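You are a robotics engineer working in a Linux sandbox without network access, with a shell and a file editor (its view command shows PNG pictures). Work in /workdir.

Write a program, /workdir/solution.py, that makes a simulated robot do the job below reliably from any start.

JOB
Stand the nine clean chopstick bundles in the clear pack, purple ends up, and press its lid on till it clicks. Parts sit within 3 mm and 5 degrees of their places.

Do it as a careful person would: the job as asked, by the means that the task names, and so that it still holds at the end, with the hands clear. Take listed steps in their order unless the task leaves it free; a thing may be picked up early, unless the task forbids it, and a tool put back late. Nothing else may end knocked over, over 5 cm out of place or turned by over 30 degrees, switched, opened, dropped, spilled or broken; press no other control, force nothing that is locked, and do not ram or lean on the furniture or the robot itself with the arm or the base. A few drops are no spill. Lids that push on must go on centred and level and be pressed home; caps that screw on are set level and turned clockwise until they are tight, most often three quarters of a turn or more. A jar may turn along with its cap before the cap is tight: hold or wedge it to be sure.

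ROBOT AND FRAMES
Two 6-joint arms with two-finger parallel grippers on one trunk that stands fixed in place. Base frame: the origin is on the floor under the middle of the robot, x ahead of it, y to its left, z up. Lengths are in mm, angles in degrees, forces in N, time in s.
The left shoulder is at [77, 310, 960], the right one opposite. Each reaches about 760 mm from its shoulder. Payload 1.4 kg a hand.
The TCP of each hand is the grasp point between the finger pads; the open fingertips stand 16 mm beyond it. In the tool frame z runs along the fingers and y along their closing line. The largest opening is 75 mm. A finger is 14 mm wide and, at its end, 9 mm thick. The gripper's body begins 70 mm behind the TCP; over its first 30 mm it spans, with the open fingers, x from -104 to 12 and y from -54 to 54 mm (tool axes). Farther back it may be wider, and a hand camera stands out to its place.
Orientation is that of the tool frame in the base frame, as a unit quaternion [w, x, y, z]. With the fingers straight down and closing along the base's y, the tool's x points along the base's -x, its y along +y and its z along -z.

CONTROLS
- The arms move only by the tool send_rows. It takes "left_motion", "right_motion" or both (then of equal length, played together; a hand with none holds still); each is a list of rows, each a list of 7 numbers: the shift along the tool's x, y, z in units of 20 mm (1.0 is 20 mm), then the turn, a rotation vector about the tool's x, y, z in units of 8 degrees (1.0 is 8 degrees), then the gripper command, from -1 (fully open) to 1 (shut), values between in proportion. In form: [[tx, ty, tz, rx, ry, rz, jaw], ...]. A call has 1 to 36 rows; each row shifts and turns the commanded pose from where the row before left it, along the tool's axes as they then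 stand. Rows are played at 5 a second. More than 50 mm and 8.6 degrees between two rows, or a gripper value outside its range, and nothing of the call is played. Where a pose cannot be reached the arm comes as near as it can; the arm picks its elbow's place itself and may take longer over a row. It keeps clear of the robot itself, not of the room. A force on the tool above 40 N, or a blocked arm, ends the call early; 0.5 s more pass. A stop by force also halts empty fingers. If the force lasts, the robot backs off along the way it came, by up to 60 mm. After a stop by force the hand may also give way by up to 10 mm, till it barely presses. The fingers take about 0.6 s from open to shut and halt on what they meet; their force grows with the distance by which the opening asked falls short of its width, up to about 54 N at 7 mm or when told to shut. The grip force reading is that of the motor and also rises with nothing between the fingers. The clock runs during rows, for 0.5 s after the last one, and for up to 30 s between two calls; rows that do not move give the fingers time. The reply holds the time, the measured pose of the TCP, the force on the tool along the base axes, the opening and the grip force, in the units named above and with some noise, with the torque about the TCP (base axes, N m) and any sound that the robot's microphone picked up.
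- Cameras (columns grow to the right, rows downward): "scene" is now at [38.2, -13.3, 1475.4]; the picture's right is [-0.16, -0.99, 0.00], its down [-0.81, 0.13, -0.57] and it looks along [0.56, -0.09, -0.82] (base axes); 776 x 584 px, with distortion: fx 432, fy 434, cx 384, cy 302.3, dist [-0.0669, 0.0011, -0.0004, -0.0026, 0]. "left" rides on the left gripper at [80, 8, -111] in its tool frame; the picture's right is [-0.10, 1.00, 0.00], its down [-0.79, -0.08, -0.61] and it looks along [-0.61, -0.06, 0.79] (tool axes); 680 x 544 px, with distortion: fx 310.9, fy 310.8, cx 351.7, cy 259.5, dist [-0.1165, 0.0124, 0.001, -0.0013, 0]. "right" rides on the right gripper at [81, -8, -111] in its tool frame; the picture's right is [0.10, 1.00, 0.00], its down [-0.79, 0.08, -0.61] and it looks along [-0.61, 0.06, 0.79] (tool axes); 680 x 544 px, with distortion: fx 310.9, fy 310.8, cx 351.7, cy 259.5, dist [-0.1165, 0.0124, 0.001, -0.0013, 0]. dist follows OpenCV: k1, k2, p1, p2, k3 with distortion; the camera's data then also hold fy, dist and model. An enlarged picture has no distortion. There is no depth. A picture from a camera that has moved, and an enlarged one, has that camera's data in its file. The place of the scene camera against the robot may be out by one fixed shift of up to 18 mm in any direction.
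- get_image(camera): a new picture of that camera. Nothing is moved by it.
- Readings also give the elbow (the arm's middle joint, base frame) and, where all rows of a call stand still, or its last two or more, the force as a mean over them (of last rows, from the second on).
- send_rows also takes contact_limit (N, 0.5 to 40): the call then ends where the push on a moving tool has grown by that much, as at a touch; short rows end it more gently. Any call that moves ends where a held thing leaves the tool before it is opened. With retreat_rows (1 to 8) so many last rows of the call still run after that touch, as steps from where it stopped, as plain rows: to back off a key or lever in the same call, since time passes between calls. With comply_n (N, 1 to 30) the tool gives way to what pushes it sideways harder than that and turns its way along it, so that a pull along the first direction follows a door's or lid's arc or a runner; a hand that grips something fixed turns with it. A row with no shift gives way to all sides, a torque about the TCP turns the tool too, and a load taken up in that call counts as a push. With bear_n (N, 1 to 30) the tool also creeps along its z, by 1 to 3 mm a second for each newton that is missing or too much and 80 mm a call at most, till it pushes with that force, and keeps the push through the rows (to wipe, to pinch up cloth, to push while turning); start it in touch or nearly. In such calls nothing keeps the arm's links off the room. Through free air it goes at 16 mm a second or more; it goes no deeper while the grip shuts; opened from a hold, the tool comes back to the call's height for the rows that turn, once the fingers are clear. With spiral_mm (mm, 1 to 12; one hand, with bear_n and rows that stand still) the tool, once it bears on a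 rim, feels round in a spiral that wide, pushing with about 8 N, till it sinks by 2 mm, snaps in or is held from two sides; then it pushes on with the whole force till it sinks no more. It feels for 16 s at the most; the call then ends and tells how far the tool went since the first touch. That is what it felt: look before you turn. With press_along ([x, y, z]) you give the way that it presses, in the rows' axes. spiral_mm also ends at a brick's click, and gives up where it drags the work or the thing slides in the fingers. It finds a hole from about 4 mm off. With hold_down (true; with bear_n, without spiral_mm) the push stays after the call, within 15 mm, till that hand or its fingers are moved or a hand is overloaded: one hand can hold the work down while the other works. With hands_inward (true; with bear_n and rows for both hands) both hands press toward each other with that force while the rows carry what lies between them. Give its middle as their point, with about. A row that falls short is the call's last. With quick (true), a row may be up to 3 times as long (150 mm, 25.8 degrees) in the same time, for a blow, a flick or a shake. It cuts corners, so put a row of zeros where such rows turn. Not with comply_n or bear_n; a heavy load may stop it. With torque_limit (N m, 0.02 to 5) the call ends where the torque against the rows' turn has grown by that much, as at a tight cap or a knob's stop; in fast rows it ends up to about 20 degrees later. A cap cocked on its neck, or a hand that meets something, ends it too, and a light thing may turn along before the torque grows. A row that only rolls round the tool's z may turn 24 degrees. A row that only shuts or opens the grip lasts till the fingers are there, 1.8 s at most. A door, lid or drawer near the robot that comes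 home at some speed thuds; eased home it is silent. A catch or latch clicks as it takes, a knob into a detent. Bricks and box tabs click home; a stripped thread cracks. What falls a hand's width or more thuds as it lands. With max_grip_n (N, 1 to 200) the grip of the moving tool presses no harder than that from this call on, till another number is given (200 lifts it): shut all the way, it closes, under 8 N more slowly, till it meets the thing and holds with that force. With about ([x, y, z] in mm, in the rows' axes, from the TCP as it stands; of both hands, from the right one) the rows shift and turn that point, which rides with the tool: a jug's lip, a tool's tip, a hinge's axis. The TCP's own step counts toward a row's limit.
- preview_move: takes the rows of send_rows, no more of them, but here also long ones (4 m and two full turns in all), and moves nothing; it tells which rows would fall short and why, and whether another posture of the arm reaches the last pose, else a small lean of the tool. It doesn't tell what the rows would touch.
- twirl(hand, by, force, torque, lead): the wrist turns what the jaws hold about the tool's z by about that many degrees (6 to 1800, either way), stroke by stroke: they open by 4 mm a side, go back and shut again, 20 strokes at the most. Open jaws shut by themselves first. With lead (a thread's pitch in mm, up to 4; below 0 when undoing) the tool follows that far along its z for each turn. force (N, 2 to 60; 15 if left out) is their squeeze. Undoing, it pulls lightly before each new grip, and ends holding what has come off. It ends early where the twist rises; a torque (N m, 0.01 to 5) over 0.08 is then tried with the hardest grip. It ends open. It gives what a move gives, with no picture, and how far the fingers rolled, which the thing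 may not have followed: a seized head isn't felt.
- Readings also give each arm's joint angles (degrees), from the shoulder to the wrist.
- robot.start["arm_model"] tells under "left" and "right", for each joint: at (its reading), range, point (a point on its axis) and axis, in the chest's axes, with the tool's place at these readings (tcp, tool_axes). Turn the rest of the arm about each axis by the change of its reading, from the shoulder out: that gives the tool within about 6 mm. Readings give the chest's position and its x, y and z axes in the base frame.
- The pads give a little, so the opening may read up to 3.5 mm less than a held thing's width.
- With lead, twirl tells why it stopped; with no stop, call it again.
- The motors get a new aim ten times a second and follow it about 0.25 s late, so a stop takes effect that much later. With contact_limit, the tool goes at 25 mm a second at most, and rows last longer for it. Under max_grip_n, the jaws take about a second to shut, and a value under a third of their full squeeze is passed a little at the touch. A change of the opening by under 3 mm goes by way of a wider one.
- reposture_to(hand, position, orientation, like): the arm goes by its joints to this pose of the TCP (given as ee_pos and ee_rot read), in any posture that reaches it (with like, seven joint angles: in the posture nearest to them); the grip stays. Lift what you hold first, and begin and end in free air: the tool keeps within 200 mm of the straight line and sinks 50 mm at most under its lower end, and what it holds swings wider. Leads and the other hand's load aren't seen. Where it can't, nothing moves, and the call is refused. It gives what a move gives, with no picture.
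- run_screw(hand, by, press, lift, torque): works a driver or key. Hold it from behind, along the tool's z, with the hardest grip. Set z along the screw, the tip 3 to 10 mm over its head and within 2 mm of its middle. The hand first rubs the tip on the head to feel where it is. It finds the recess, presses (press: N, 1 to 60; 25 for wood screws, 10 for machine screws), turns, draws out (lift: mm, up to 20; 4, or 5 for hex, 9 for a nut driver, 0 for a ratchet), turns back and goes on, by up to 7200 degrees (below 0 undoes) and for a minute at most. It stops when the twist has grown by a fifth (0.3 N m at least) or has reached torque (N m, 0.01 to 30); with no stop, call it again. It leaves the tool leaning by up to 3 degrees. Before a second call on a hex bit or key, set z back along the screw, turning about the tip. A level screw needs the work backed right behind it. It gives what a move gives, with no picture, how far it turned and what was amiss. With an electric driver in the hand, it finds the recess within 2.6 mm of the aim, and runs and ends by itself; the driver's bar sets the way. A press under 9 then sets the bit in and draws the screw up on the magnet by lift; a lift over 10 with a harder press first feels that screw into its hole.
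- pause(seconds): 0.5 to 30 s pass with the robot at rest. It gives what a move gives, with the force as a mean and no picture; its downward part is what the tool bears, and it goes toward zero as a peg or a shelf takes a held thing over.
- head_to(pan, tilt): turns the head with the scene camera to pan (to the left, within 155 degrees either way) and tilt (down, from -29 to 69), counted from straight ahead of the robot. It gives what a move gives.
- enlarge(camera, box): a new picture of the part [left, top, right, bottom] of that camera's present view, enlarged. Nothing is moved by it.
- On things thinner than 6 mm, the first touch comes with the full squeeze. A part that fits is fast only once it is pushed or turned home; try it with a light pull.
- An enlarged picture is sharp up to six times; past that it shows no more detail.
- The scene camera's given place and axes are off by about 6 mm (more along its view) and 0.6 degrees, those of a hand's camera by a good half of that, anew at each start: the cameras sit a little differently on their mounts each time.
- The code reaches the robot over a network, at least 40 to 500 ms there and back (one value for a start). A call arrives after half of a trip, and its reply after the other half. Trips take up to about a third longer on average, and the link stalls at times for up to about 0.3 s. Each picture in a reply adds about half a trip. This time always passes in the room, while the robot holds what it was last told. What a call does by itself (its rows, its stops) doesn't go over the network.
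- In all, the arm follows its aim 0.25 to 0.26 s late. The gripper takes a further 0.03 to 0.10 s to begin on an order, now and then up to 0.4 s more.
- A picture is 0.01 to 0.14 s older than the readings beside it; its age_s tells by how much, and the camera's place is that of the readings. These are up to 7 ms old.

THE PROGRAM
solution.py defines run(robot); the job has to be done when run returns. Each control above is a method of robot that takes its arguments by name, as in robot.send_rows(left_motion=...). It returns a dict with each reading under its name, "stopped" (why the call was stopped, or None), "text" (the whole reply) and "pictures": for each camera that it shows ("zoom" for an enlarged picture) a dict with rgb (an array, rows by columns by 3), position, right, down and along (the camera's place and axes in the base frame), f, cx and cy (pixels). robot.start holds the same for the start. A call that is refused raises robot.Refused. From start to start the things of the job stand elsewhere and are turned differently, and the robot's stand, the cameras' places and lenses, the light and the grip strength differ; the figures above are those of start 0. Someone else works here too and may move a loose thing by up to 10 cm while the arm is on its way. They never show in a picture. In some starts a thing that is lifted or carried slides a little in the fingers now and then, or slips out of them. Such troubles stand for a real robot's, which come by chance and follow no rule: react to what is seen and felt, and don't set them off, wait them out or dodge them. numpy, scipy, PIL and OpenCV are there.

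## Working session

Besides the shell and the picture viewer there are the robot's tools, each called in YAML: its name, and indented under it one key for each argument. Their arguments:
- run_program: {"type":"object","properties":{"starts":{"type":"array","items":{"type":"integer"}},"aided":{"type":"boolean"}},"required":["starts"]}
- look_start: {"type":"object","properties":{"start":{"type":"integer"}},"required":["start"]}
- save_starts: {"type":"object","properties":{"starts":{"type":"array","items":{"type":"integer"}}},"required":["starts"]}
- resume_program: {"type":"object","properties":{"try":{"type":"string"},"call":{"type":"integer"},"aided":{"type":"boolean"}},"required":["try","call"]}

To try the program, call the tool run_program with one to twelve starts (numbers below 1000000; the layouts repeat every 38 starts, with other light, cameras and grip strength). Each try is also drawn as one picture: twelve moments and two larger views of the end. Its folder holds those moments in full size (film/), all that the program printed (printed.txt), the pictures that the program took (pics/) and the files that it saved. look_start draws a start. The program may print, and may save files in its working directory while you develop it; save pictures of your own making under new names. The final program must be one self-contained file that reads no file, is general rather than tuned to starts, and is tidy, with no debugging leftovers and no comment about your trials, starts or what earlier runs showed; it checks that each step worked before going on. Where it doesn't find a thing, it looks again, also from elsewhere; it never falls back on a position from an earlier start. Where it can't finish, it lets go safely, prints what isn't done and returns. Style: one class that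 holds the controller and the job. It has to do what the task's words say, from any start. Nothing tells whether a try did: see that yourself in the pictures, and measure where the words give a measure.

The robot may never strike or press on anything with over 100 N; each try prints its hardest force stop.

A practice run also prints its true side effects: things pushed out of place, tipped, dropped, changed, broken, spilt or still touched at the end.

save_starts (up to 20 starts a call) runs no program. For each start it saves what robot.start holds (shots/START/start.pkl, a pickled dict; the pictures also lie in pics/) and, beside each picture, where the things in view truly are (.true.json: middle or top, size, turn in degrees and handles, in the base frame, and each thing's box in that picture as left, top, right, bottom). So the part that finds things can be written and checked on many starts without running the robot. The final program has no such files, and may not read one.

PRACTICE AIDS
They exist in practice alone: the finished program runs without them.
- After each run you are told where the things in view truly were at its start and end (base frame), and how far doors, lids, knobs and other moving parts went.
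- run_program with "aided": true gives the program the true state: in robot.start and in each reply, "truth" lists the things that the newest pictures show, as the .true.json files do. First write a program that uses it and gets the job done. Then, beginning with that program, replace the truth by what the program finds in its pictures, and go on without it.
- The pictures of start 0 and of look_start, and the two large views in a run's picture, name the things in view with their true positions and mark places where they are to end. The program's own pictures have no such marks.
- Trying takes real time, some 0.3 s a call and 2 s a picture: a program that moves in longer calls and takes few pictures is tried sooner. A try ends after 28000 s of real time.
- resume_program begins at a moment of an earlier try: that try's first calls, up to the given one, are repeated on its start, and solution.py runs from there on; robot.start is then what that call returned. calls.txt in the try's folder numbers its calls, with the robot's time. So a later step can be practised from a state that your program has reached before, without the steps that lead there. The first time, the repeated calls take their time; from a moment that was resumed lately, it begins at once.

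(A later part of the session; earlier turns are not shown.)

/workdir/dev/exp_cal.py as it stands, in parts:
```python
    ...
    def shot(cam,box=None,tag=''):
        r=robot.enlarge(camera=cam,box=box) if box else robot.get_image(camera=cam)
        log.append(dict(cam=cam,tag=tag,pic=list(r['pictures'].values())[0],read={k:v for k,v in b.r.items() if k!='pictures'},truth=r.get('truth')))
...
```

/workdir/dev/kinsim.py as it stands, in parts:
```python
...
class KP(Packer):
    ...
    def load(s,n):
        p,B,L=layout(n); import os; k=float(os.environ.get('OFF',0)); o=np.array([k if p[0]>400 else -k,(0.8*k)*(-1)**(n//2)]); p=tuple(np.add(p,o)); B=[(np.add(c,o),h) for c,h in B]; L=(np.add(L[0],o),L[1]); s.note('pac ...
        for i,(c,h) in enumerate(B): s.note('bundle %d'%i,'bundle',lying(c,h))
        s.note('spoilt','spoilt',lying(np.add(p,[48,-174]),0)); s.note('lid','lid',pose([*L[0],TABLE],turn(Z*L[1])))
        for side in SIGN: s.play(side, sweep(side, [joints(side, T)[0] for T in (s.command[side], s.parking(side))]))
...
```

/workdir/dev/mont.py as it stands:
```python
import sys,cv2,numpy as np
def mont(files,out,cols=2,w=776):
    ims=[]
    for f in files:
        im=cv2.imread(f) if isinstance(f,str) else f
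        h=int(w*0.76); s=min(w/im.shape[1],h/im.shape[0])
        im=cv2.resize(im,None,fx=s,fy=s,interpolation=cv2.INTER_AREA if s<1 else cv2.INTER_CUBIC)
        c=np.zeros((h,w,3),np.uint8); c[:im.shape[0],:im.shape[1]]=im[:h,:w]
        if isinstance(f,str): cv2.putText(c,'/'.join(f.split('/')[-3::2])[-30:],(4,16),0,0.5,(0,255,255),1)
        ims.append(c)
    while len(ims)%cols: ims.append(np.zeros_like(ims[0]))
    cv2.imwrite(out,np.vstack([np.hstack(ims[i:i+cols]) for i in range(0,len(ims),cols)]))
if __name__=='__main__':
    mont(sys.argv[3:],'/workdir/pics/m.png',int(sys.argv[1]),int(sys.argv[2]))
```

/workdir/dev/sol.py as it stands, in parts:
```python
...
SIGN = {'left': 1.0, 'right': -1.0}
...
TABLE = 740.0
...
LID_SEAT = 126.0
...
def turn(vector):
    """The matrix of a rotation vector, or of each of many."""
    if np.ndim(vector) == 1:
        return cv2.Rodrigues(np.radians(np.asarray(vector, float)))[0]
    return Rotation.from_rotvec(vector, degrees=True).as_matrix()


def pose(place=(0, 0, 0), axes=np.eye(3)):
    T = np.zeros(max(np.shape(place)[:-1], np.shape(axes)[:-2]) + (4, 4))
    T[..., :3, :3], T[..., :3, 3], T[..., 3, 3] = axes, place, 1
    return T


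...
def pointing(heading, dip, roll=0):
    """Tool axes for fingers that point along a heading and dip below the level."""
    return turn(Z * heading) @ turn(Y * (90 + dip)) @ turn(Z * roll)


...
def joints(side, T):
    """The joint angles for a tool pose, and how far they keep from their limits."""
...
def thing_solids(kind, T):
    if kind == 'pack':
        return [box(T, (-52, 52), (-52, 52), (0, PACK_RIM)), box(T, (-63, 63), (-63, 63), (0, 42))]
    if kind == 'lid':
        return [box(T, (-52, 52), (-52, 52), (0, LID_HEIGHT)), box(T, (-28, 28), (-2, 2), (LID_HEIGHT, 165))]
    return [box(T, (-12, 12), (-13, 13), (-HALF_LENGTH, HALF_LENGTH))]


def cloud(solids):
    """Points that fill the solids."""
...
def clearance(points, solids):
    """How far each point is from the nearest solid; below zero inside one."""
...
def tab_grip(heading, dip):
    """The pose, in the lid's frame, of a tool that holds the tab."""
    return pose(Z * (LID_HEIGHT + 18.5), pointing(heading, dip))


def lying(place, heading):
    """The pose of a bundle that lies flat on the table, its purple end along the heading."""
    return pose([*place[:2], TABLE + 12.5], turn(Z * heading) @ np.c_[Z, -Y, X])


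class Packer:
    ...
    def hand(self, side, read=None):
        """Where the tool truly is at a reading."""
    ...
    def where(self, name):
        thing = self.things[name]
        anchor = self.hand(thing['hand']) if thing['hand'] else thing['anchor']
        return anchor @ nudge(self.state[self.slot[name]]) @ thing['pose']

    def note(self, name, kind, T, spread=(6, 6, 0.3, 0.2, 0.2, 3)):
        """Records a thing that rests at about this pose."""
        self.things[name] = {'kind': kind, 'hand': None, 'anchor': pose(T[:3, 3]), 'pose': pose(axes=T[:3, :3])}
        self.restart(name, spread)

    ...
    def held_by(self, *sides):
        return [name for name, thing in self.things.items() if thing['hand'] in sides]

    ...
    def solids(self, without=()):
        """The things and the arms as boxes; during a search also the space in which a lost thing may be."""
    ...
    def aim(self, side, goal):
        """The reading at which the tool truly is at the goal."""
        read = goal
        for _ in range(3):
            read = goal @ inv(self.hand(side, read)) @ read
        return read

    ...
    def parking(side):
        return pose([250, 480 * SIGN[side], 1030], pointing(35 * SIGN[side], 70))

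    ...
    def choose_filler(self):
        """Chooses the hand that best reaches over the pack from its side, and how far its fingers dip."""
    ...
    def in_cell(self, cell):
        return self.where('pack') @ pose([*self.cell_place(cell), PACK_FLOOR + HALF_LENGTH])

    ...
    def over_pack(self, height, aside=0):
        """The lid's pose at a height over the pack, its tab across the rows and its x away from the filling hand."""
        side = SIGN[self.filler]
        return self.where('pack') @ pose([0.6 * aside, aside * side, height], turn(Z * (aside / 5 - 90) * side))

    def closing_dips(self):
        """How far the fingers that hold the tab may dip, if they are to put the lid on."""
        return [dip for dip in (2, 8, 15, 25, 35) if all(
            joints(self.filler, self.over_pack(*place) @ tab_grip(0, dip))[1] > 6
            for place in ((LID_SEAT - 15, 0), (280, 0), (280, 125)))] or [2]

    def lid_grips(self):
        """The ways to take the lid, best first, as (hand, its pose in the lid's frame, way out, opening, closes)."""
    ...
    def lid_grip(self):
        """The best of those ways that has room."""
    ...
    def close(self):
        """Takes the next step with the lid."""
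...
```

View /workdir/pics/m.png

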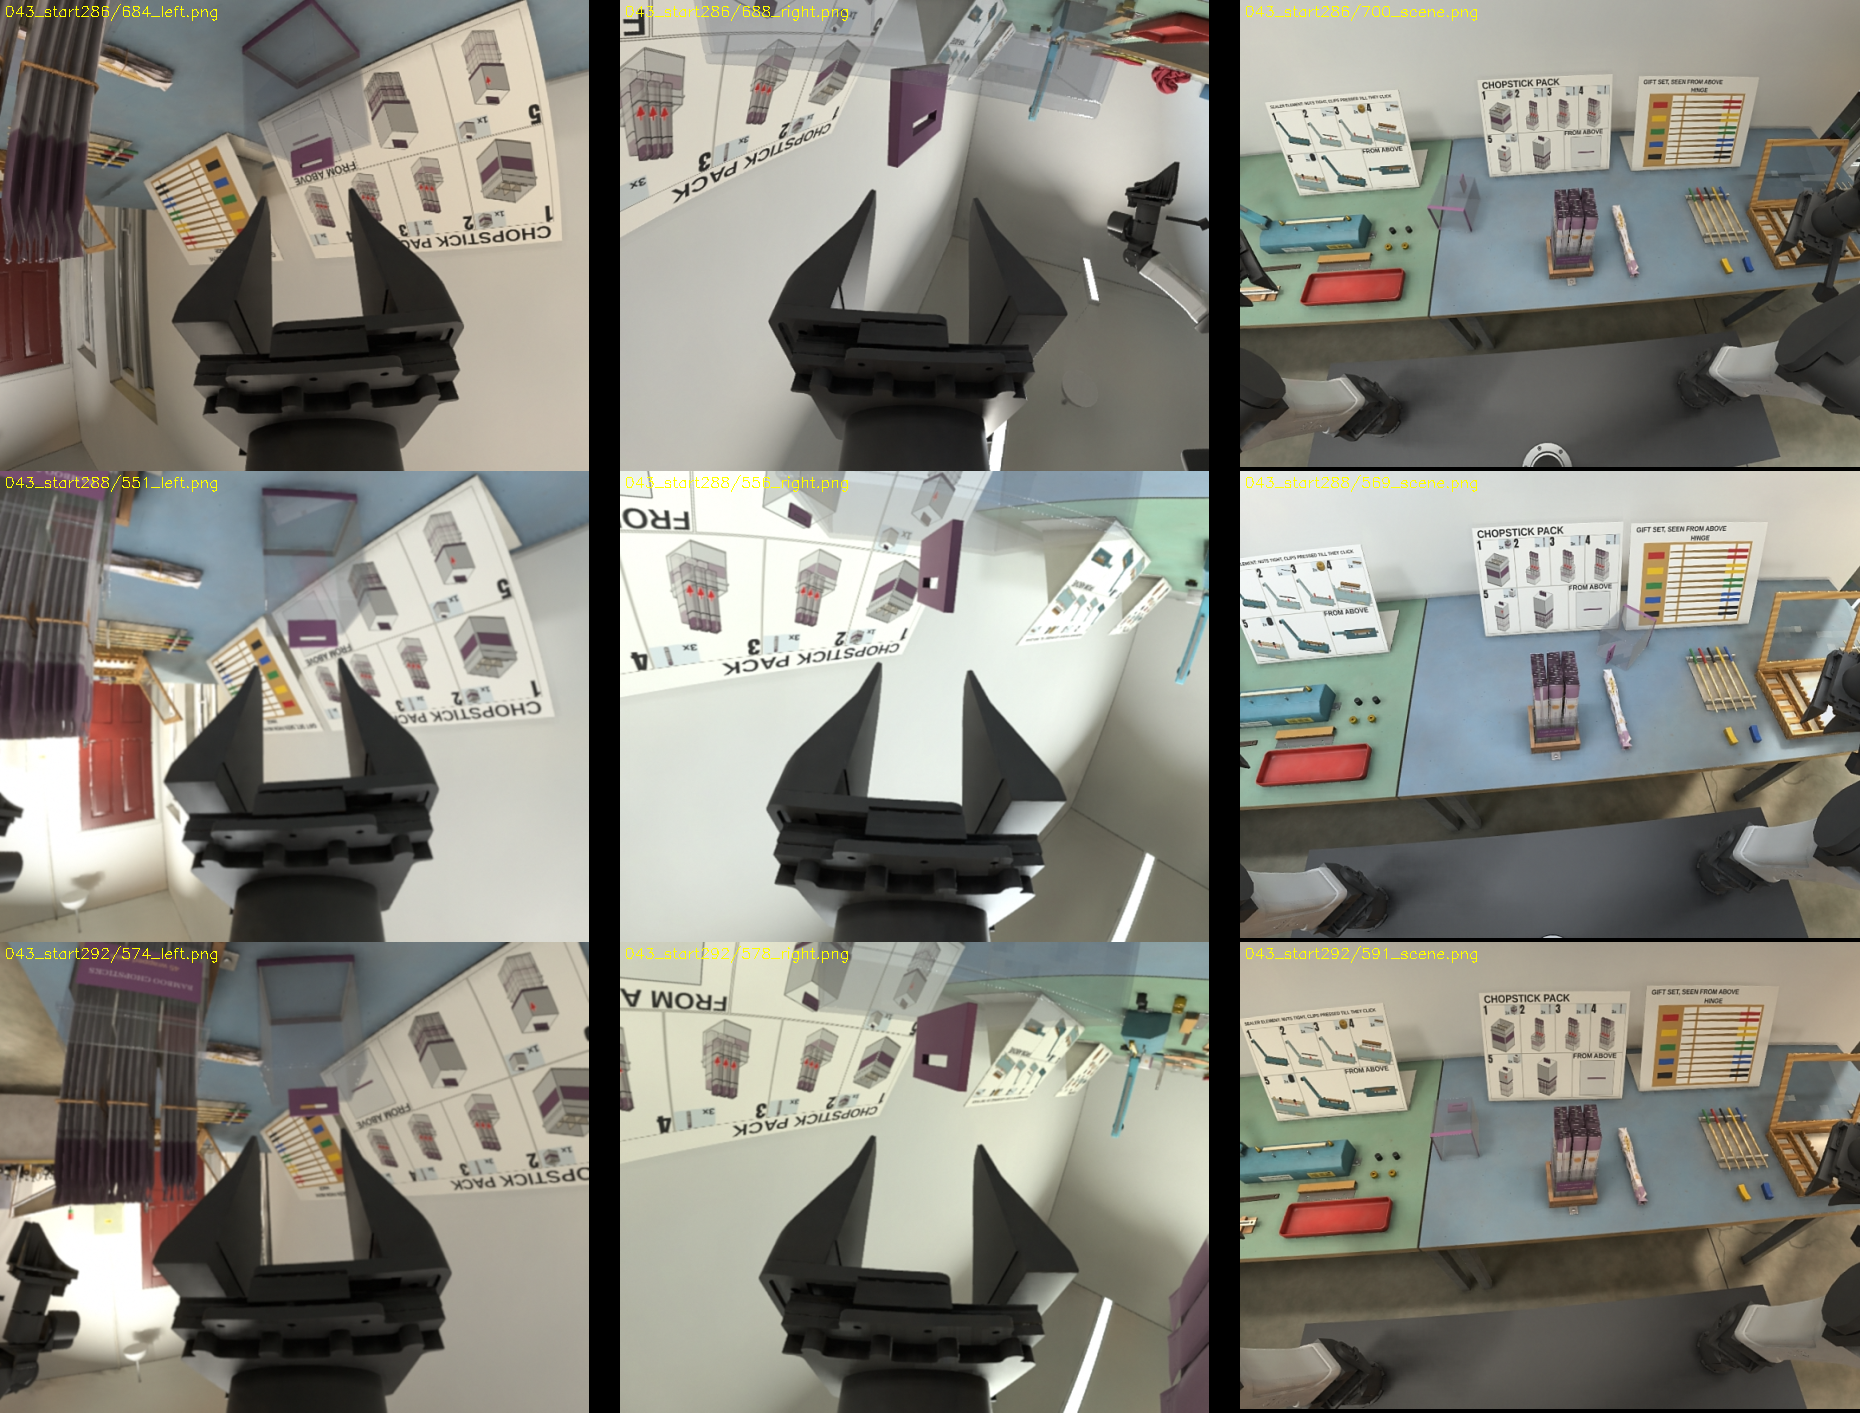

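```bash
cd /workdir/dev; cat fake.py | head -80; echo ------; cat exp_r.py; echo -----; cat exp_h.py; ls; for d in ../runs/04[23]_*; do echo -n "$(basename $d) "; ls $d/pics | grep png | tail -12 | sed 's/.png//' | tr '\n' ' '; echo; done | cut -c1-170
```

```text
import pickle,json,numpy as np,cv2,time
np.set_printoptions(precision=2,suppress=True,linewidth=200)
class Fake:
    def __init__(s,start): s.start=start; s.queue=[]
    def get_image(s,camera,**k): return s.queue.pop(0) if s.queue else s.start
    enlarge=get_image
def shot(n): return pickle.load(open(f'/workdir/shots/{n}/start.pkl','rb'))
def truth(n): return json.load(open(f'/workdir/shots/{n}/pics/000_scene.true.json'))['things']
class Replay:
    """feeds the logged replies of a run, in order"""
    class Refused(Exception): pass
    def __init__(s,run):
        import glob
        s.start,s.log=pickle.load(open(glob.glob(f'/workdir/runs/{run}*/log.pkl')[0] if not run.endswith('/') else f'/workdir/runs/{run}log.pkl','rb')); s.i=0
        for name,k,r in s.log:
            for p in (r.get('pictures') or {}).values():
                if 'jpg' in p: p['rgb']=cv2.imdecode(p['jpg'],1)
    def __getattr__(s,name):
        def call(**k):
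            while s.log[s.i][0]!=name: s.i+=1
            s.i+=1; return s.log[s.i-1][2]
        return call
------

import builtins, traceback, sys
def instrument(P):
    def show(*a):
        builtins.print('[%d]'%P.robot.n,*a); P.say('>>>',*a)
        e=sys.exc_info()[1]
        if e is not None and not isinstance(e,RuntimeError): builtins.print(traceback.format_exc())
    globals()['print']=show
class LidOnly(Dbg):
    def fill(self): self.close()
def run(robot):
    t=Tap(robot); P=LidOnly(t); instrument(P)
    try: P.work()
    finally: P.flush(); t.save()
-----

import builtins, traceback, sys
def instrument(P):
    def show(*a):
        builtins.print('[%d]'%P.robot.n,*a); P.say('>>>',*a)
        e=sys.exc_info()[1]
        if e is not None and not isinstance(e,RuntimeError): builtins.print(traceback.format_exc())
    globals()['print']=show
def run(robot):
    t=Tap(robot); P=Dbg(t); instrument(P)
    try: P.work()
    finally: P.flush(); t.save()
base.py
body_hit.py
body_pull.py
boxcal.py
cal.pkl
calls.py
cb.py
cc.pkl
cc.py
cc2.py
cc3.py
cc4.py
cc5.py
cc6.py
dbg.py
dropview.py
e1.py
e2.py
ed.py
ends.py
exp_a.py
exp_b.py
exp_c.py
exp_cal.py
exp_d.py
exp_e.py
exp_f.py
exp_g.py
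exp_h.py
exp_j.py
exp_k.py
exp_m.py
exp_n.py
exp_p.py
exp_q.py
exp_r.py
exp_s.py
fake.py
fh.py
fih
h1.py
h2.py
hc.py
ho.py
hunt.py
hunt2.py
hv.py
ik.py
kin.py
kinlid.py
kinsim.py
l1.py
l2.py
l3.py
l4.py
l5.py
l6.py
m1.py
m2.pkl
m2.py
m3.py
m4.py
m5.py
m6.py
m7.pkl
m7.py
m8.py
m9.py
mem.py
mk.sh
mkprobe.py
mon.sh
mont.py
ng.py
plain_032.py
plain_042.py
plot_trace.py
pp.py
pr.py
press.py
r1.py
r2.py
r3.py
r4.py
reach.py
rm.py
rp.py
runstat.py
shot.py
sol.py
src_021
src_025
src_026
src_028
src_030
src_032
src_036
src_039
src_041
st1.py
st2.py
st3.py
st4.py
stiff.py
sv.py
t1.py
t2.py
t3.py
tl.py
vis.py
042_start272 484_left 492_zoom 494_right 503_zoom 504_right 521_zoom 523_right 526_right 534_right 535_zoom 554_zoom 582_zoom 
042_start273 532_zoom 534_right 537_right 549_right 553_right 560_right 561_zoom 580_zoom 593_zoom 609_zoom 624_zoom 655_zoom 
042_start274 437_right 443_zoom 445_left 453_zoom 454_left 471_zoom 473_left 476_left 483_left 484_zoom 504_zoom 532_zoom 
042_start275 484_left 491_zoom 493_right 501_zoom 502_right 519_zoom 521_right 524_right 531_right 532_zoom 553_zoom 585_zoom 
042_start276 461_left 470_zoom 471_left 488_zoom 491_left 494_left 506_left 509_left 517_left 518_zoom 537_zoom 566_zoom 
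042_start277 476_zoom 477_left 494_zoom 496_left 499_left 506_left 507_zoom 527_zoom 540_zoom 555_zoom 571_zoom 601_zoom 
042_start278 451_right 459_zoom 462_left 469_zoom 470_left 488_zoom 490_left 493_left 501_left 502_zoom 522_zoom 549_zoom 
042_start279 553_right 564_zoom 566_left 574_zoom 575_left 594_zoom 596_left 599_left 606_left 607_zoom 628_zoom 657_zoom 
042_start280 451_right 457_zoom 461_left 471_zoom 472_left 489_zoom 491_left 494_left 502_left 503_zoom 524_zoom 551_zoom 
042_start281 451_left 460_zoom 461_left 477_zoom 479_left 483_left 495_left 498_left 505_left 506_zoom 526_zoom 557_zoom 
042_start282 440_right 446_zoom 448_left 456_zoom 457_left 474_zoom 476_left 479_left 487_left 488_zoom 507_zoom 534_zoom 
042_start283 502_zoom 504_left 512_zoom 513_left 531_zoom 533_left 536_left 544_left 545_zoom 566_zoom 579_zoom 611_zoom 
043_start284 461_right 467_zoom 469_left 477_zoom 478_left 494_zoom 496_left 499_left 507_left 508_zoom 526_zoom 558_zoom 
043_start285 488_right 493_zoom 496_left 505_zoom 506_left 522_zoom 525_left 528_left 535_left 536_zoom 556_zoom 586_zoom 
043_start286 966_right 969_left 975_scene 978_left 980_left 982_left 984_left 988_right 990_right 992_right 994_right 997_left 
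043_start287 477_zoom 478_left 495_zoom 497_left 500_left 509_left 510_zoom 530_zoom 542_zoom 559_zoom 573_zoom 605_zoom 
043_start288 839_right 841_right 844_right 850_scene 853_left 855_left 857_left 861_right 863_right 865_right 867_right 870_right 
043_start289 473_right 483_zoom 484_right 500_zoom 502_right 506_right 518_right 521_right 528_right 529_zoom 549_zoom 583_zoom 
043_start290 451_right 458_zoom 460_left 469_zoom 470_left 488_zoom 490_left 493_left 501_left 502_zoom 526_zoom 554_zoom 
043_start291 751_right 753_right 755_right 761_zoom 762_scene 765_left 767_left 769_left 773_right 775_right 777_right 779_right 
043_start292 861_right 864_left 870_scene 873_left 875_left 877_left 879_left 883_right 885_right 887_right 889_right 892_left 
043_start293 456_right 463_zoom 465_left 474_zoom 475_left 491_zoom 493_left 496_left 504_left 505_zoom 524_zoom 550_zoom 
043_start294 603_left 621_zoom 623_left 626_left 638_left 641_left 649_left 650_zoom 670_zoom 682_zoom 699_zoom 729_zoom 
043_start295 516_left 535_zoom 537_left 541_right 555_left 558_left 565_left 566_zoom 585_zoom 599_zoom 613_zoom 645_zoom 
```

```bash
cd /workdir/dev; export OMP_NUM_THREADS=1 OPENBLAS_NUM_THREADS=1; cat > echo.py <<'E'
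from sv import *
import sol
class Echo:
    class Refused(Exception): pass
    def __init__(s): s.start=shot(0); s.P=None; s.paths=[]
class Sim(Packer):
    """kinematic only"""
    def play(s,side,path,may_stop=False):
        for T in path:
            s.read[side]=s.command[side]=T
            for n in s.held_by(side): s.trace.append((side,s.where(n),s.hand(side)))
    def grip(s,side,o):
        s.jaw[side]=float(1-min(o,75)/37.5); s.opening[side]=o if o else s.width
    def seize(s,side,width,away): s.opening[side]=width
    def picture(s,*a): return None
    def measure(s,v,names,*a,**k): return {n:{'tab':1,'near rim':1} for n in names}
    def find_in_hand(s,n,v): return {'near rim':1,'body':1}
    def relax(s,side): pass
def world(px,py,lid,full=True):
    P=Sim(Echo()); P.trace=[]; P.width=4
    P.note('pack','pack',pose([px,py,TABLE])); P.choose_filler()
    for side in SIGN: P.read[side]=P.command[side]=P.aim(side,P.parking(side))
    for c in range(9*full): P.note(c,'standing',P.in_cell(c))
    P.note('bundle 0','spoilt',lying([px+48,py-174],180))
    P.note('lid','lid',lid); return P
def stand_at(x,y,h): return pose([x,y,TABLE],turn(Z*h))
def side_at(x,y,h,roll):  # h: direction of the tab end; middle at x,y
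    return pose([x,y,TABLE+52],pointing(h,0,roll))@pose(Z*-82)
def show(P,step=2):
    for side,T,H in P.trace[::step]:
        pts=cloud(thing_solids('lid',T))
        print(side,np.round(T[:3,3]-[0,0,TABLE]),'low %.0f tilt %.0f head %.0f'%(pts[:,2].min()-TABLE,np.degrees(np.arccos(T[2,2])),np.degrees(np.arctan2(T[1,0],T[0,0]))),'clear %.0f'%clearance(pts,P.solids(without=['lid',*SIGN])).min(),np.round(joints(side,H)[0]))
E
cat > e3.py <<'E'
from echo import *
for px,py,x,y,h in ((435,-100,694,-112,90),(435,-50,683,-49,-151),(485,-100,656,-110,-152)):
    P=world(px,py,stand_at(x,y,h)); print(px,py,P.filler,P.closing_dips()); P.close(); P.close(); print(len(P.trace)); show(P,3)
E
time python3 e3.py
```

```text
435 -100 left [2, 8, 15]
50
right [ 694. -112.    9.] low 9 tilt 0 head 70 clear -6 [  3.  71.  54. -30.  67.  -5.]
right [ 694. -112.   37.] low 37 tilt 0 head 70 clear -6 [  3.  68.  54. -26.  67.  -5.]
right [ 694. -112.   65.] low 65 tilt 0 head 70 clear -5 [  3.  65.  52. -22.  67.  -5.]
right [685. -88. 117.] low 115 tilt 2 head 73 clear 6 [  5.  60.  51. -20.  68.  -3.]
right [639. -17. 201.] low 196 tilt 4 head 78 clear 54 [ 12.  51.  53. -18.  67.   2.]
right [565.  76. 249.] low 240 tilt 7 head 81 clear 93 [ 22.  42.  61. -21.  59.  10.]
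right [469. 175. 263.] low 245 tilt 15 head 79 clear 172 [ 34.  35.  73. -29.  45.  19.]
right [384. 248. 252.] low 223 tilt 24 head 72 clear 193 [ 45.  31.  86. -38.  27.  26.]
right [336. 285. 225.] low 191 tilt 30 head 62 clear 138 [ 54.  29.  97. -45.  10.  30.]
right [333. 290. 184.] low 149 tilt 32 head 50 clear 114 [ 59.  30. 104. -52.  -8.  30.]
right [385. 253. 129.] low 101 tilt 27 head 33 clear 155 [ 59.  34. 108. -55. -25.  25.]
right [464. 174.  80.] low 63 tilt 16 head 17 clear 131 [ 56.  38. 106. -54. -38.  15.]
right [528.  80.  50.] low 47 tilt 4 head 4 clear 62 [ 50.  43. 101. -51. -46.   5.]
right [543.  50.  45.] low 45 tilt nan head 0 clear 35 [ 48.  44.  99. -50. -48.   2.]
right [543.  50.  32.] low 32 tilt 0 head -0 clear 35 [ 48.  46.  99. -52. -48.   2.]
right [543.  50.  12.] low 12 tilt nan head 0 clear 35 [ 48.  49.  99. -55. -48.   2.]
right [543.  50.   1.] low 1 tilt 0 head 0 clear 35 [ 48.  51.  99. -57. -48.   2.]
435 -50 left [2, 8, 15]
45
right [683. -49.   9.] low 9 tilt 0 head -141 clear -1 [ 17.  54.  76. -24.  21.  -6.]
right [683. -49.  37.] low 37 tilt 0 head -141 clear -1 [ 17.  51.  74. -19.  21.  -6.]
right [683. -49.  65.] low 65 tilt 0 head -141 clear -1 [ 17.  49.  72. -14.  21.  -6.]
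right [669. -39. 110.] low 102 tilt 8 head -145 clear 6 [ 16.  44.  71. -10.  20.   3.]
right [623.  34. 213.] low 192 tilt 19 head -147 clear 55 [21. 33. 73. -8. 16. 15.]
right [562. 117. 286.] low 256 tilt 24 head -142 clear 94 [ 31.  25.  78. -12.  12.  19.]
right [483. 195. 338.] low 303 tilt 28 head -136 clear 144 [ 42.  18.  83. -18.   6.  19.]
right [393. 265. 358.] low 321 tilt 32 head -133 clear 214 [ 57.  15.  89. -26.  -5.  15.]
right [398. 277. 274.] low 243 tilt 25 head -143 clear 194 [ 63.  22.  89. -28. -23.  12.]
right [463. 225. 170.] low 152 tilt 14 head -158 clear 138 [ 60.  33.  84. -22. -35.  13.]
right [520. 147.  84.] low 78 tilt 5 head -172 clear 82 [ 54.  43.  79. -15. -44.  16.]
right [543. 100.  45.] low 45 tilt nan head -180 clear 35 [ 50.  48.  76. -11. -48.  17.]
right [543. 100.  38.] low 38 tilt 0 head 180 clear 35 [ 50.  48.  77. -12. -48.  17.]
right [543. 100.  19.] low 19 tilt 0 head 180 clear 35 [ 50.  50.  78. -16. -48.  17.]
right [543. 100.   4.] low 4 tilt 0 head -180 clear 35 [ 50.  52.  79. -18. -48.  17.]
485 -100 left [2, 8]
49
right [ 656. -110.    9.] low 9 tilt 0 head -132 clear 35 [  9.  48.  87. -25.  37. -12.]
right [ 656. -110.   37.] low 37 tilt 0 head -132 clear 34 [  9.  45.  85. -21.  37. -12.]
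right [ 656. -110.   65.] low 65 tilt 0 head -132 clear 41 [  9.  42.  83. -16.  37. -12.]
right [675. -94. 124.] low 117 tilt 6 head -132 clear 57 [  9.  39.  81. -18.  38.  -8.]
right [698. -59. 248.] low 228 tilt 19 head -133 clear 36 [ 11.  33.  77. -25.  36.  -0.]
right [705.  -5. 377.] low 346 tilt 35 head -138 clear 122 [ 14.  30.  71. -34.  26.  12.]
right [707.  57. 447.] low 397 tilt 49 head -155 clear 161 [ 21.  33.  68. -42.   9.  23.]
right [715. 105. 446.] low 384 tilt 58 head -175 clear 152 [ 27.  38.  67. -47.  -8.  30.]
right [720. 144. 387.] low 322 tilt 62 head 171 clear 105 [ 33.  43.  68. -49. -26.  35.]
right [702. 167. 266.] low 208 tilt 55 head 164 clear 50 [ 40.  48.  72. -48. -43.  36.]
right [647. 149. 137.] low 97 tilt 36 head 166 clear 105 [ 45.  49.  79. -40. -51.  31.]
right [582. 101.  69.] low 50 tilt 16 head 173 clear 79 [ 47.  44.  87. -30. -50.  23.]
right [534.  56.  46.] low 44 tilt 2 head 179 clear 41 [ 48.  39.  93. -21. -46.  17.]
right [529.  50.  45.] low 45 tilt 0 head -180 clear 35 [ 48.  38.  94. -20. -45.  16.]
right [529.  50.  25.] low 25 tilt 0 head 180 clear 35 [ 48.  40.  95. -24. -45.  16.]
right [529.  50.   8.] low 8 tilt 0 head -180 clear 35 [ 48.  42.  96. -27. -45.  16.]
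right [529.  50.  -3.] low -3 tilt 0 head -180 clear 35 [ 48.  44.  97. -29. -45.  16.]/workdir/dev/echo.py:32: RuntimeWarning: invalid value encountered in arccos
  print(side,np.round(T[:3,3]-[0,0,TABLE]),'low %.0f tilt %.0f head %.0f'%(pts[:,2].min()-TABLE,np.degrees(np.arccos(T[2,2])),np.degrees(np.arctan2(T[1,0],T[0,0]))),'clear %.0f'%clearance(pts,P.solids(without=['lid',*SIGN])).min(),np.round(joints(side,H)[0]))

real	0m11.661s
user	0m11.308s
sys	0m0.224s
```

```bash
cd /workdir/dev; export OMP_NUM_THREADS=1 OPENBLAS_NUM_THREADS=1; cat > e4.py <<'E'
from echo import *
for px in (335,385,435,485):
  for py in (-150,-100,-50,0,50):
    P=world(px,py,stand_at(600,0,0)); f=P.filler; out=[]
    for side in SIGN:
        P.filler=side
        out.append([int(min(joints(side,P.over_pack(*pl)@tab_grip(0,dip))[1] for pl in ((LID_SEAT-15,0),(280,0),(280,125)))) for dip in (2,8,15,25,35,50)])
        out.append([int(min(joints(side,P.over_pack(*pl)@tab_grip(0,dip))[1] for pl in ((LID_SEAT-15,0),(280,0)))) for dip in (2,8,15,25,35,50)])
    print(px,py,f,*out)
for name,px,py,L in (('286',435,-100,(639,220,34,0)),('288',435,-50,(682,-278,148,0)),('292',485,-100,(680,198,2,90))):
    T=side_at(*L); P=world(px,py,T); g=P.lid_grips(); print(name,np.round(T[:3,:3],2).tolist(),len(g))
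    try: r=P.lid_grip(); print(r[0],r[2:],np.round((T@r[1])[:3],2))
    except RuntimeError as e: print(e)
E
time python3 e4.py; grep -h -o 'clear lid middle[^;]*' ../runs/*/printed.txt | head -3; python3 - <<'E'
import json,glob
for n in sorted(int(p.split('/')[-1]) for p in glob.glob('/workdir/shots/*')):
    if n<38:
        t=json.load(open(f'/workdir/shots/{n}/pics/000_scene.true.json'))['things']
        print(n,[(x['name'][6:],x.get('middle'),x.get('turn')) for x in t if x['name'] in('clear lid','clear pack')])
E
```

```text
335 -150 left [40, 45, 47, 18, -21, -76] [40, 45, 47, 18, -21, -76] [-55, -21, -12, -11, -14, -31] [-55, -21, -12, -11, -14, -23]
335 -100 left [38, 39, 42, 40, 1, -52] [38, 39, 42, 40, 1, -52] [5, 9, 16, 9, 0, -20] [5, 9, 16, 9, 0, -17]
335 -50 left [32, 33, 36, 40, 18, -31] [32, 33, 36, 40, 18, -31] [15, 18, 22, 25, 9, -16] [15, 18, 22, 25, 9, -16]
335 0 left [24, 26, 30, 34, 16, -15] [24, 26, 30, 34, 16, -15] [24, 26, 30, 34, 16, -15] [24, 26, 30, 34, 16, -15]
335 50 right [15, 18, 22, 25, 9, -16] [15, 18, 22, 25, 9, -16] [32, 33, 36, 40, 18, -31] [32, 33, 36, 40, 18, -31]
385 -150 left [39, 40, 32, -7, -46, -100] [39, 40, 32, -7, -46, -100] [-57, -22, -16, -17, -23, -37] [-57, -22, -16, -17, -23, -32]
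385 -100 left [33, 35, 38, 12, -25, -77] [33, 35, 38, 12, -25, -77] [4, 8, 15, 3, -9, -30] [4, 8, 15, 3, -9, -26]
385 -50 left [27, 29, 32, 27, -9, -57] [27, 29, 32, 27, -9, -57] [12, 15, 20, 18, 0, -29] [12, 15, 20, 18, 0, -29]
385 0 left [20, 22, 26, 27, 2, -41] [20, 22, 26, 27, 2, -41] [20, 22, 26, 27, 2, -41] [20, 22, 26, 27, 2, -41]
385 50 right [12, 15, 20, 18, 0, -29] [12, 15, 20, 18, 0, -29] [27, 29, 32, 27, -9, -57] [27, 29, 32, 27, -9, -57]
435 -150 left [35, 29, 2, -37, -75, -127] [35, 29, 2, -37, -75, -127] [-68, -30, -27, -31, -38, -68] [-68, -30, -27, -31, -30, -50]
435 -100 left [30, 31, 21, -18, -55, -105] [30, 31, 21, -18, -55, -105] [3, 8, 10, -11, -25, -61] [3, 8, 10, -11, -23, -52]
435 -50 left [24, 26, 29, -4, -40, -86] [24, 26, 29, -4, -40, -86] [10, 13, 19, 4, -23, -59] [10, 13, 19, 4, -23, -59]
435 0 left [17, 20, 24, 3, -29, -70] [17, 20, 24, 3, -29, -70] [17, 20, 24, 3, -29, -70] [17, 20, 24, 3, -29, -70]
435 50 right [10, 13, 19, 4, -23, -59] [10, 13, 19, 4, -23, -59] [24, 26, 29, -4, -40, -86] [24, 26, 29, -4, -40, -86]
485 -150 left [17, -4, -31, -70, -106, -157] [17, -4, -31, -70, -106, -157] [-67, -36, -36, -48, -70, -101] [-67, -36, -36, -48, -62, -82]
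485 -100 left [27, 15, -13, -52, -88, -135] [27, 15, -13, -52, -88, -135] [3, 7, -12, -37, -58, -95] [3, 7, -12, -37, -58, -85]
485 -50 left [21, 23, 0, -39, -73, -117] [21, 23, 0, -39, -73, -117] [9, 12, 2, -31, -58, -93] [9, 12, 2, -31, -58, -92]
485 0 left [15, 18, 5, -32, -63, -102] [15, 18, 5, -32, -63, -102] [15, 18, 5, -32, -63, -102] [15, 18, 5, -32, -63, -102]
485 50 right [9, 12, 2, -31, -58, -93] [9, 12, 2, -31, -58, -92] [21, 23, 0, -39, -73, -117] [21, 23, 0, -39, -73, -117]
286 [[0.0, -0.56, 0.83], [0.0, 0.83, 0.56], [-1.0, 0.0, 0.0]] 0
no hand reaches the lid
288 [[-0.0, -0.53, -0.85], [0.0, -0.85, 0.53], [-1.0, 0.0, 0.0]] 5
no hand reaches the lid
292 [[-0.03, -0.0, 1.0], [1.0, 0.0, 0.03], [-0.0, 1.0, 0.0]] 0
no hand reaches the lid
0 [('lid', None, None)]
1 [('lid', None, None), ('pack', None, None)]
2 [('lid', None, None)]
3 [('lid', None, None)]
4 [('lid', None, None)]
5 [('lid', None, None), ('pack', None, None)]
6 [('lid', None, None)]
7 [('lid', None, None)]
8 [('lid', None, None), ('pack', None, None)]
9 [('lid', None, None)]
10 [('lid', None, None)]
11 [('lid', None, None)]
12 [('lid', None, None), ('pack', None, None)]
13 [('lid', None, None)]
14 [('lid', None, None), ('pack', None, None)]
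15 [('lid', None, None)]
16 [('lid', None, None)]
17 [('lid', None, None)]
18 [('lid', None, None)]
19 [('lid', None, None), ('pack', None, None)]
20 [('lid', None, None), ('pack', None, None)]
21 [('lid', None, None)]
22 [('lid', None, None)]
23 [('lid', None, None), ('pack', None, None)]
24 [('lid', None, None)]
25 [('lid', None, None), ('pack', None, None)]
26 [('lid', None, None)]
27 [('lid', None, None), ('pack', None, None)]
28 [('lid', None, None), ('pack', None, None)]
29 [('lid', None, None)]
30 [('lid', None, None)]
31 [('lid', None, None), ('pack', None, None)]
32 [('lid', None, None)]
33 [('lid', None, None)]
34 [('lid', None, None), ('pack', None, None)]
35 [('lid', None, None), ('pack', None, None)]
36 [('lid', None, None), ('pack', None, None)]
37 [('lid', None, None), ('pack', None, None)]
real	0m3.627s
user	0m3.506s
sys	0m0.120s
```

```bash
cd /workdir; grep -l 'lid slipped' runs/*/printed.txt | while read f; do echo "$f $(grep -c 'bundle slipped' $f) $(grep 'lid slipped' $f | tr '\n' ' ') $(tail -1 $f | cut -c1-40)"; done; for r in 027 028 029 030 031 032 033 034 035 036 037 038 039 040 041 042 043; do echo -n "$r: $(ls -d runs/${r}_* | wc -l) starts, b $(cat runs/${r}_*/printed.txt | grep -c 'bundle slipped'), l $(cat runs/${r}_*/printed.txt | grep -c 'lid slipped'); "; done; cd dev; R=../runs/043_start291/pics; sed -n '425,460p' ../runs/043_start291/calls.txt | tr '\n' ';'; python3 mont.py 3 620 $R/457_zoom.png $R/460_left.png $R/470_zoom.png $R/471_left.png $R/490_zoom.png $R/496_scene.png; ls $R | grep png | awk -F_ '$1>=440 && $1<500' | tr '\n' ' '
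```

```text
runs/031_start177/printed.txt 1 [499] Setback: the lid slipped out of the fingers.  [596] Done: nine bundles stand in the pa
runs/043_start286/printed.txt 2 Setback: the lid slipped out of the fingers.  Not done: 9 of nine bundles stand in the
runs/043_start288/printed.txt 0 Setback: the lid slipped out of the fingers.  Not done: 9 of nine bundles stand in the
runs/043_start292/printed.txt 1 Setback: the lid slipped out of the fingers.  Not done: 9 of nine bundles stand in the
027: 4 starts, b 1, l 0; 028: 8 starts, b 2, l 0; 029: 1 starts, b 0, l 0; 030: 12 starts, b 2, l 0; 031: 12 starts, b 5, l 1; 032: 12 starts, b 3, l 0; 033: 2 starts, b 4, l 0; 034: 1 starts, b 0, l 0; 035: 1 starts, b 0, l 0; 036: 12 starts, b 1, l 0; 037: 1 starts, b 0, l 0; 038: 1 starts, b 0, l 0; 039: 8 starts, b 4, l 0; 040: 10 starts, b 0, l 0; 041: 10 starts, b 3, l 0; 042: 12 starts, b 1, l 0; 043: 12 starts, b 7, l 3; 425 919.6 s enlarge;426 919.8 s get_image;427 923.5 s send_rows;428 925.6 s send_rows;429 927.0 s send_rows;430 928.3 s send_rows;431 929.2 s send_rows;432 930.3 s send_rows;433 931.3 s send_rows;434 932.3 s send_rows;435 933.3 s send_rows;436 934.3 s send_rows;437 935.3 s send_rows;438 937.7 s send_rows;439 939.7 s send_rows;440 941.3 s send_rows;441 942.7 s send_rows;442 943.9 s send_rows;443 950.6 s send_rows;444 950.7 s enlarge;445 951.6 s reposture_to;446 952.8 s send_rows;447 953.6 s reposture_to;448 954.8 s send_rows;449 954.9 s enlarge;450 955.0 s get_image;451 956.5 s send_rows;452 961.4 s send_rows;453 961.5 s get_image;454 964.8 s send_rows;455 964.9 s get_image;456 970.2 s send_rows;457 970.3 s get_image;458 974.5 s send_rows;459 974.6 s get_image;460 980.4 s send_rows;442_zoom.png 445_right.png 450_right.png 457_zoom.png 460_left.png 470_zoom.png 471_left.png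 490_zoom.png 495_zoom.png 496_scene.png 499_left.png 
```

View /workdir/pics/m.png

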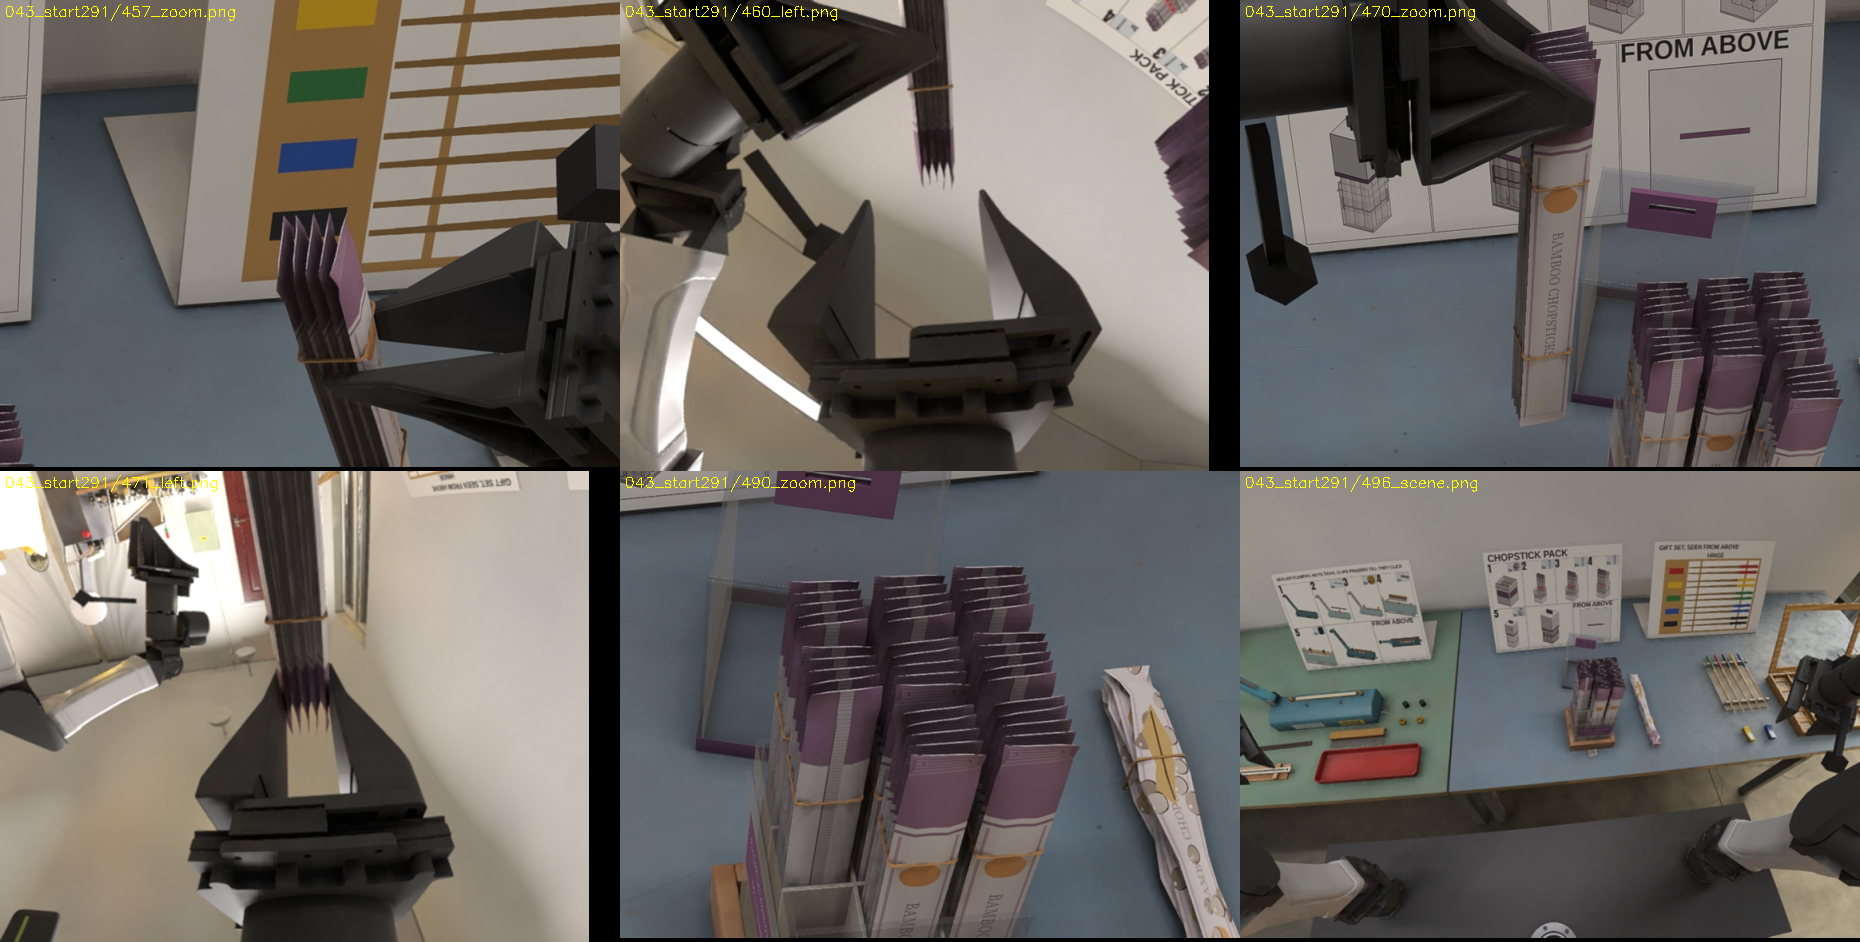

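```bash
cd /workdir/dev; R=../runs/043_start291/pics; ls $R | grep png | awk -F_ '$1<440' | sed 's/.png//' | tr '\n' ' '; grep -n reposture ../runs/043_start291/calls.txt | head -3
```

```text
000_left 000_right 000_scene 005_scene 006_zoom 007_zoom 008_zoom 009_zoom 010_scene 014_left 016_left 019_left 021_left 027_right 030_right 033_right 035_right 042_right 047_right 055_zoom 058_left 067_zoom 068_left 090_zoom 094_right 097_right 103_zoom 105_left 115_zoom 116_left 137_zoom 140_right 145_right 150_zoom 153_left 162_zoom 163_left 182_zoom 185_right 189_right 196_zoom 198_left 207_zoom 208_left 228_zoom 231_right 235_right 240_zoom 242_left 251_zoom 252_left 272_zoom 276_left 279_left 284_zoom 286_right 296_zoom 298_left 309_zoom 310_left 318_zoom 319_scene 322_left 324_left 326_left 328_left 332_right 335_right 337_right 339_right 344_right 349_right 355_zoom 357_left 365_zoom 366_left 386_zoom 389_left 394_left 400_zoom 402_right 411_zoom 413_left 421_zoom 422_left 275:275 592.1 s reposture_to
278:278 600.0 s reposture_to
445:445 951.6 s reposture_to
```

```bash
cd /workdir/dev; R=../runs/043_start291/pics; sed -n '262,282p' ../runs/043_start291/calls.txt | tr '\n' ';'; python3 mont.py 3 560 $R/309_zoom.png $R/310_left.png $R/319_scene.png
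```

```text
262 571.7 s send_rows;263 572.5 s send_rows;264 573.3 s send_rows;265 574.1 s send_rows;266 575.7 s send_rows;267 577.1 s send_rows;268 578.3 s send_rows;269 583.2 s send_rows;270 586.9 s send_rows;271 587.0 s enlarge;272 587.2 s get_image;273 590.1 s send_rows;274 591.3 s send_rows;275 592.1 s reposture_to;276 593.5 s send_rows;277 599.2 s send_rows;278 600.0 s reposture_to;279 601.2 s send_rows;280 601.3 s enlarge;281 601.5 s get_image;282 603.0 s send_rows;
```

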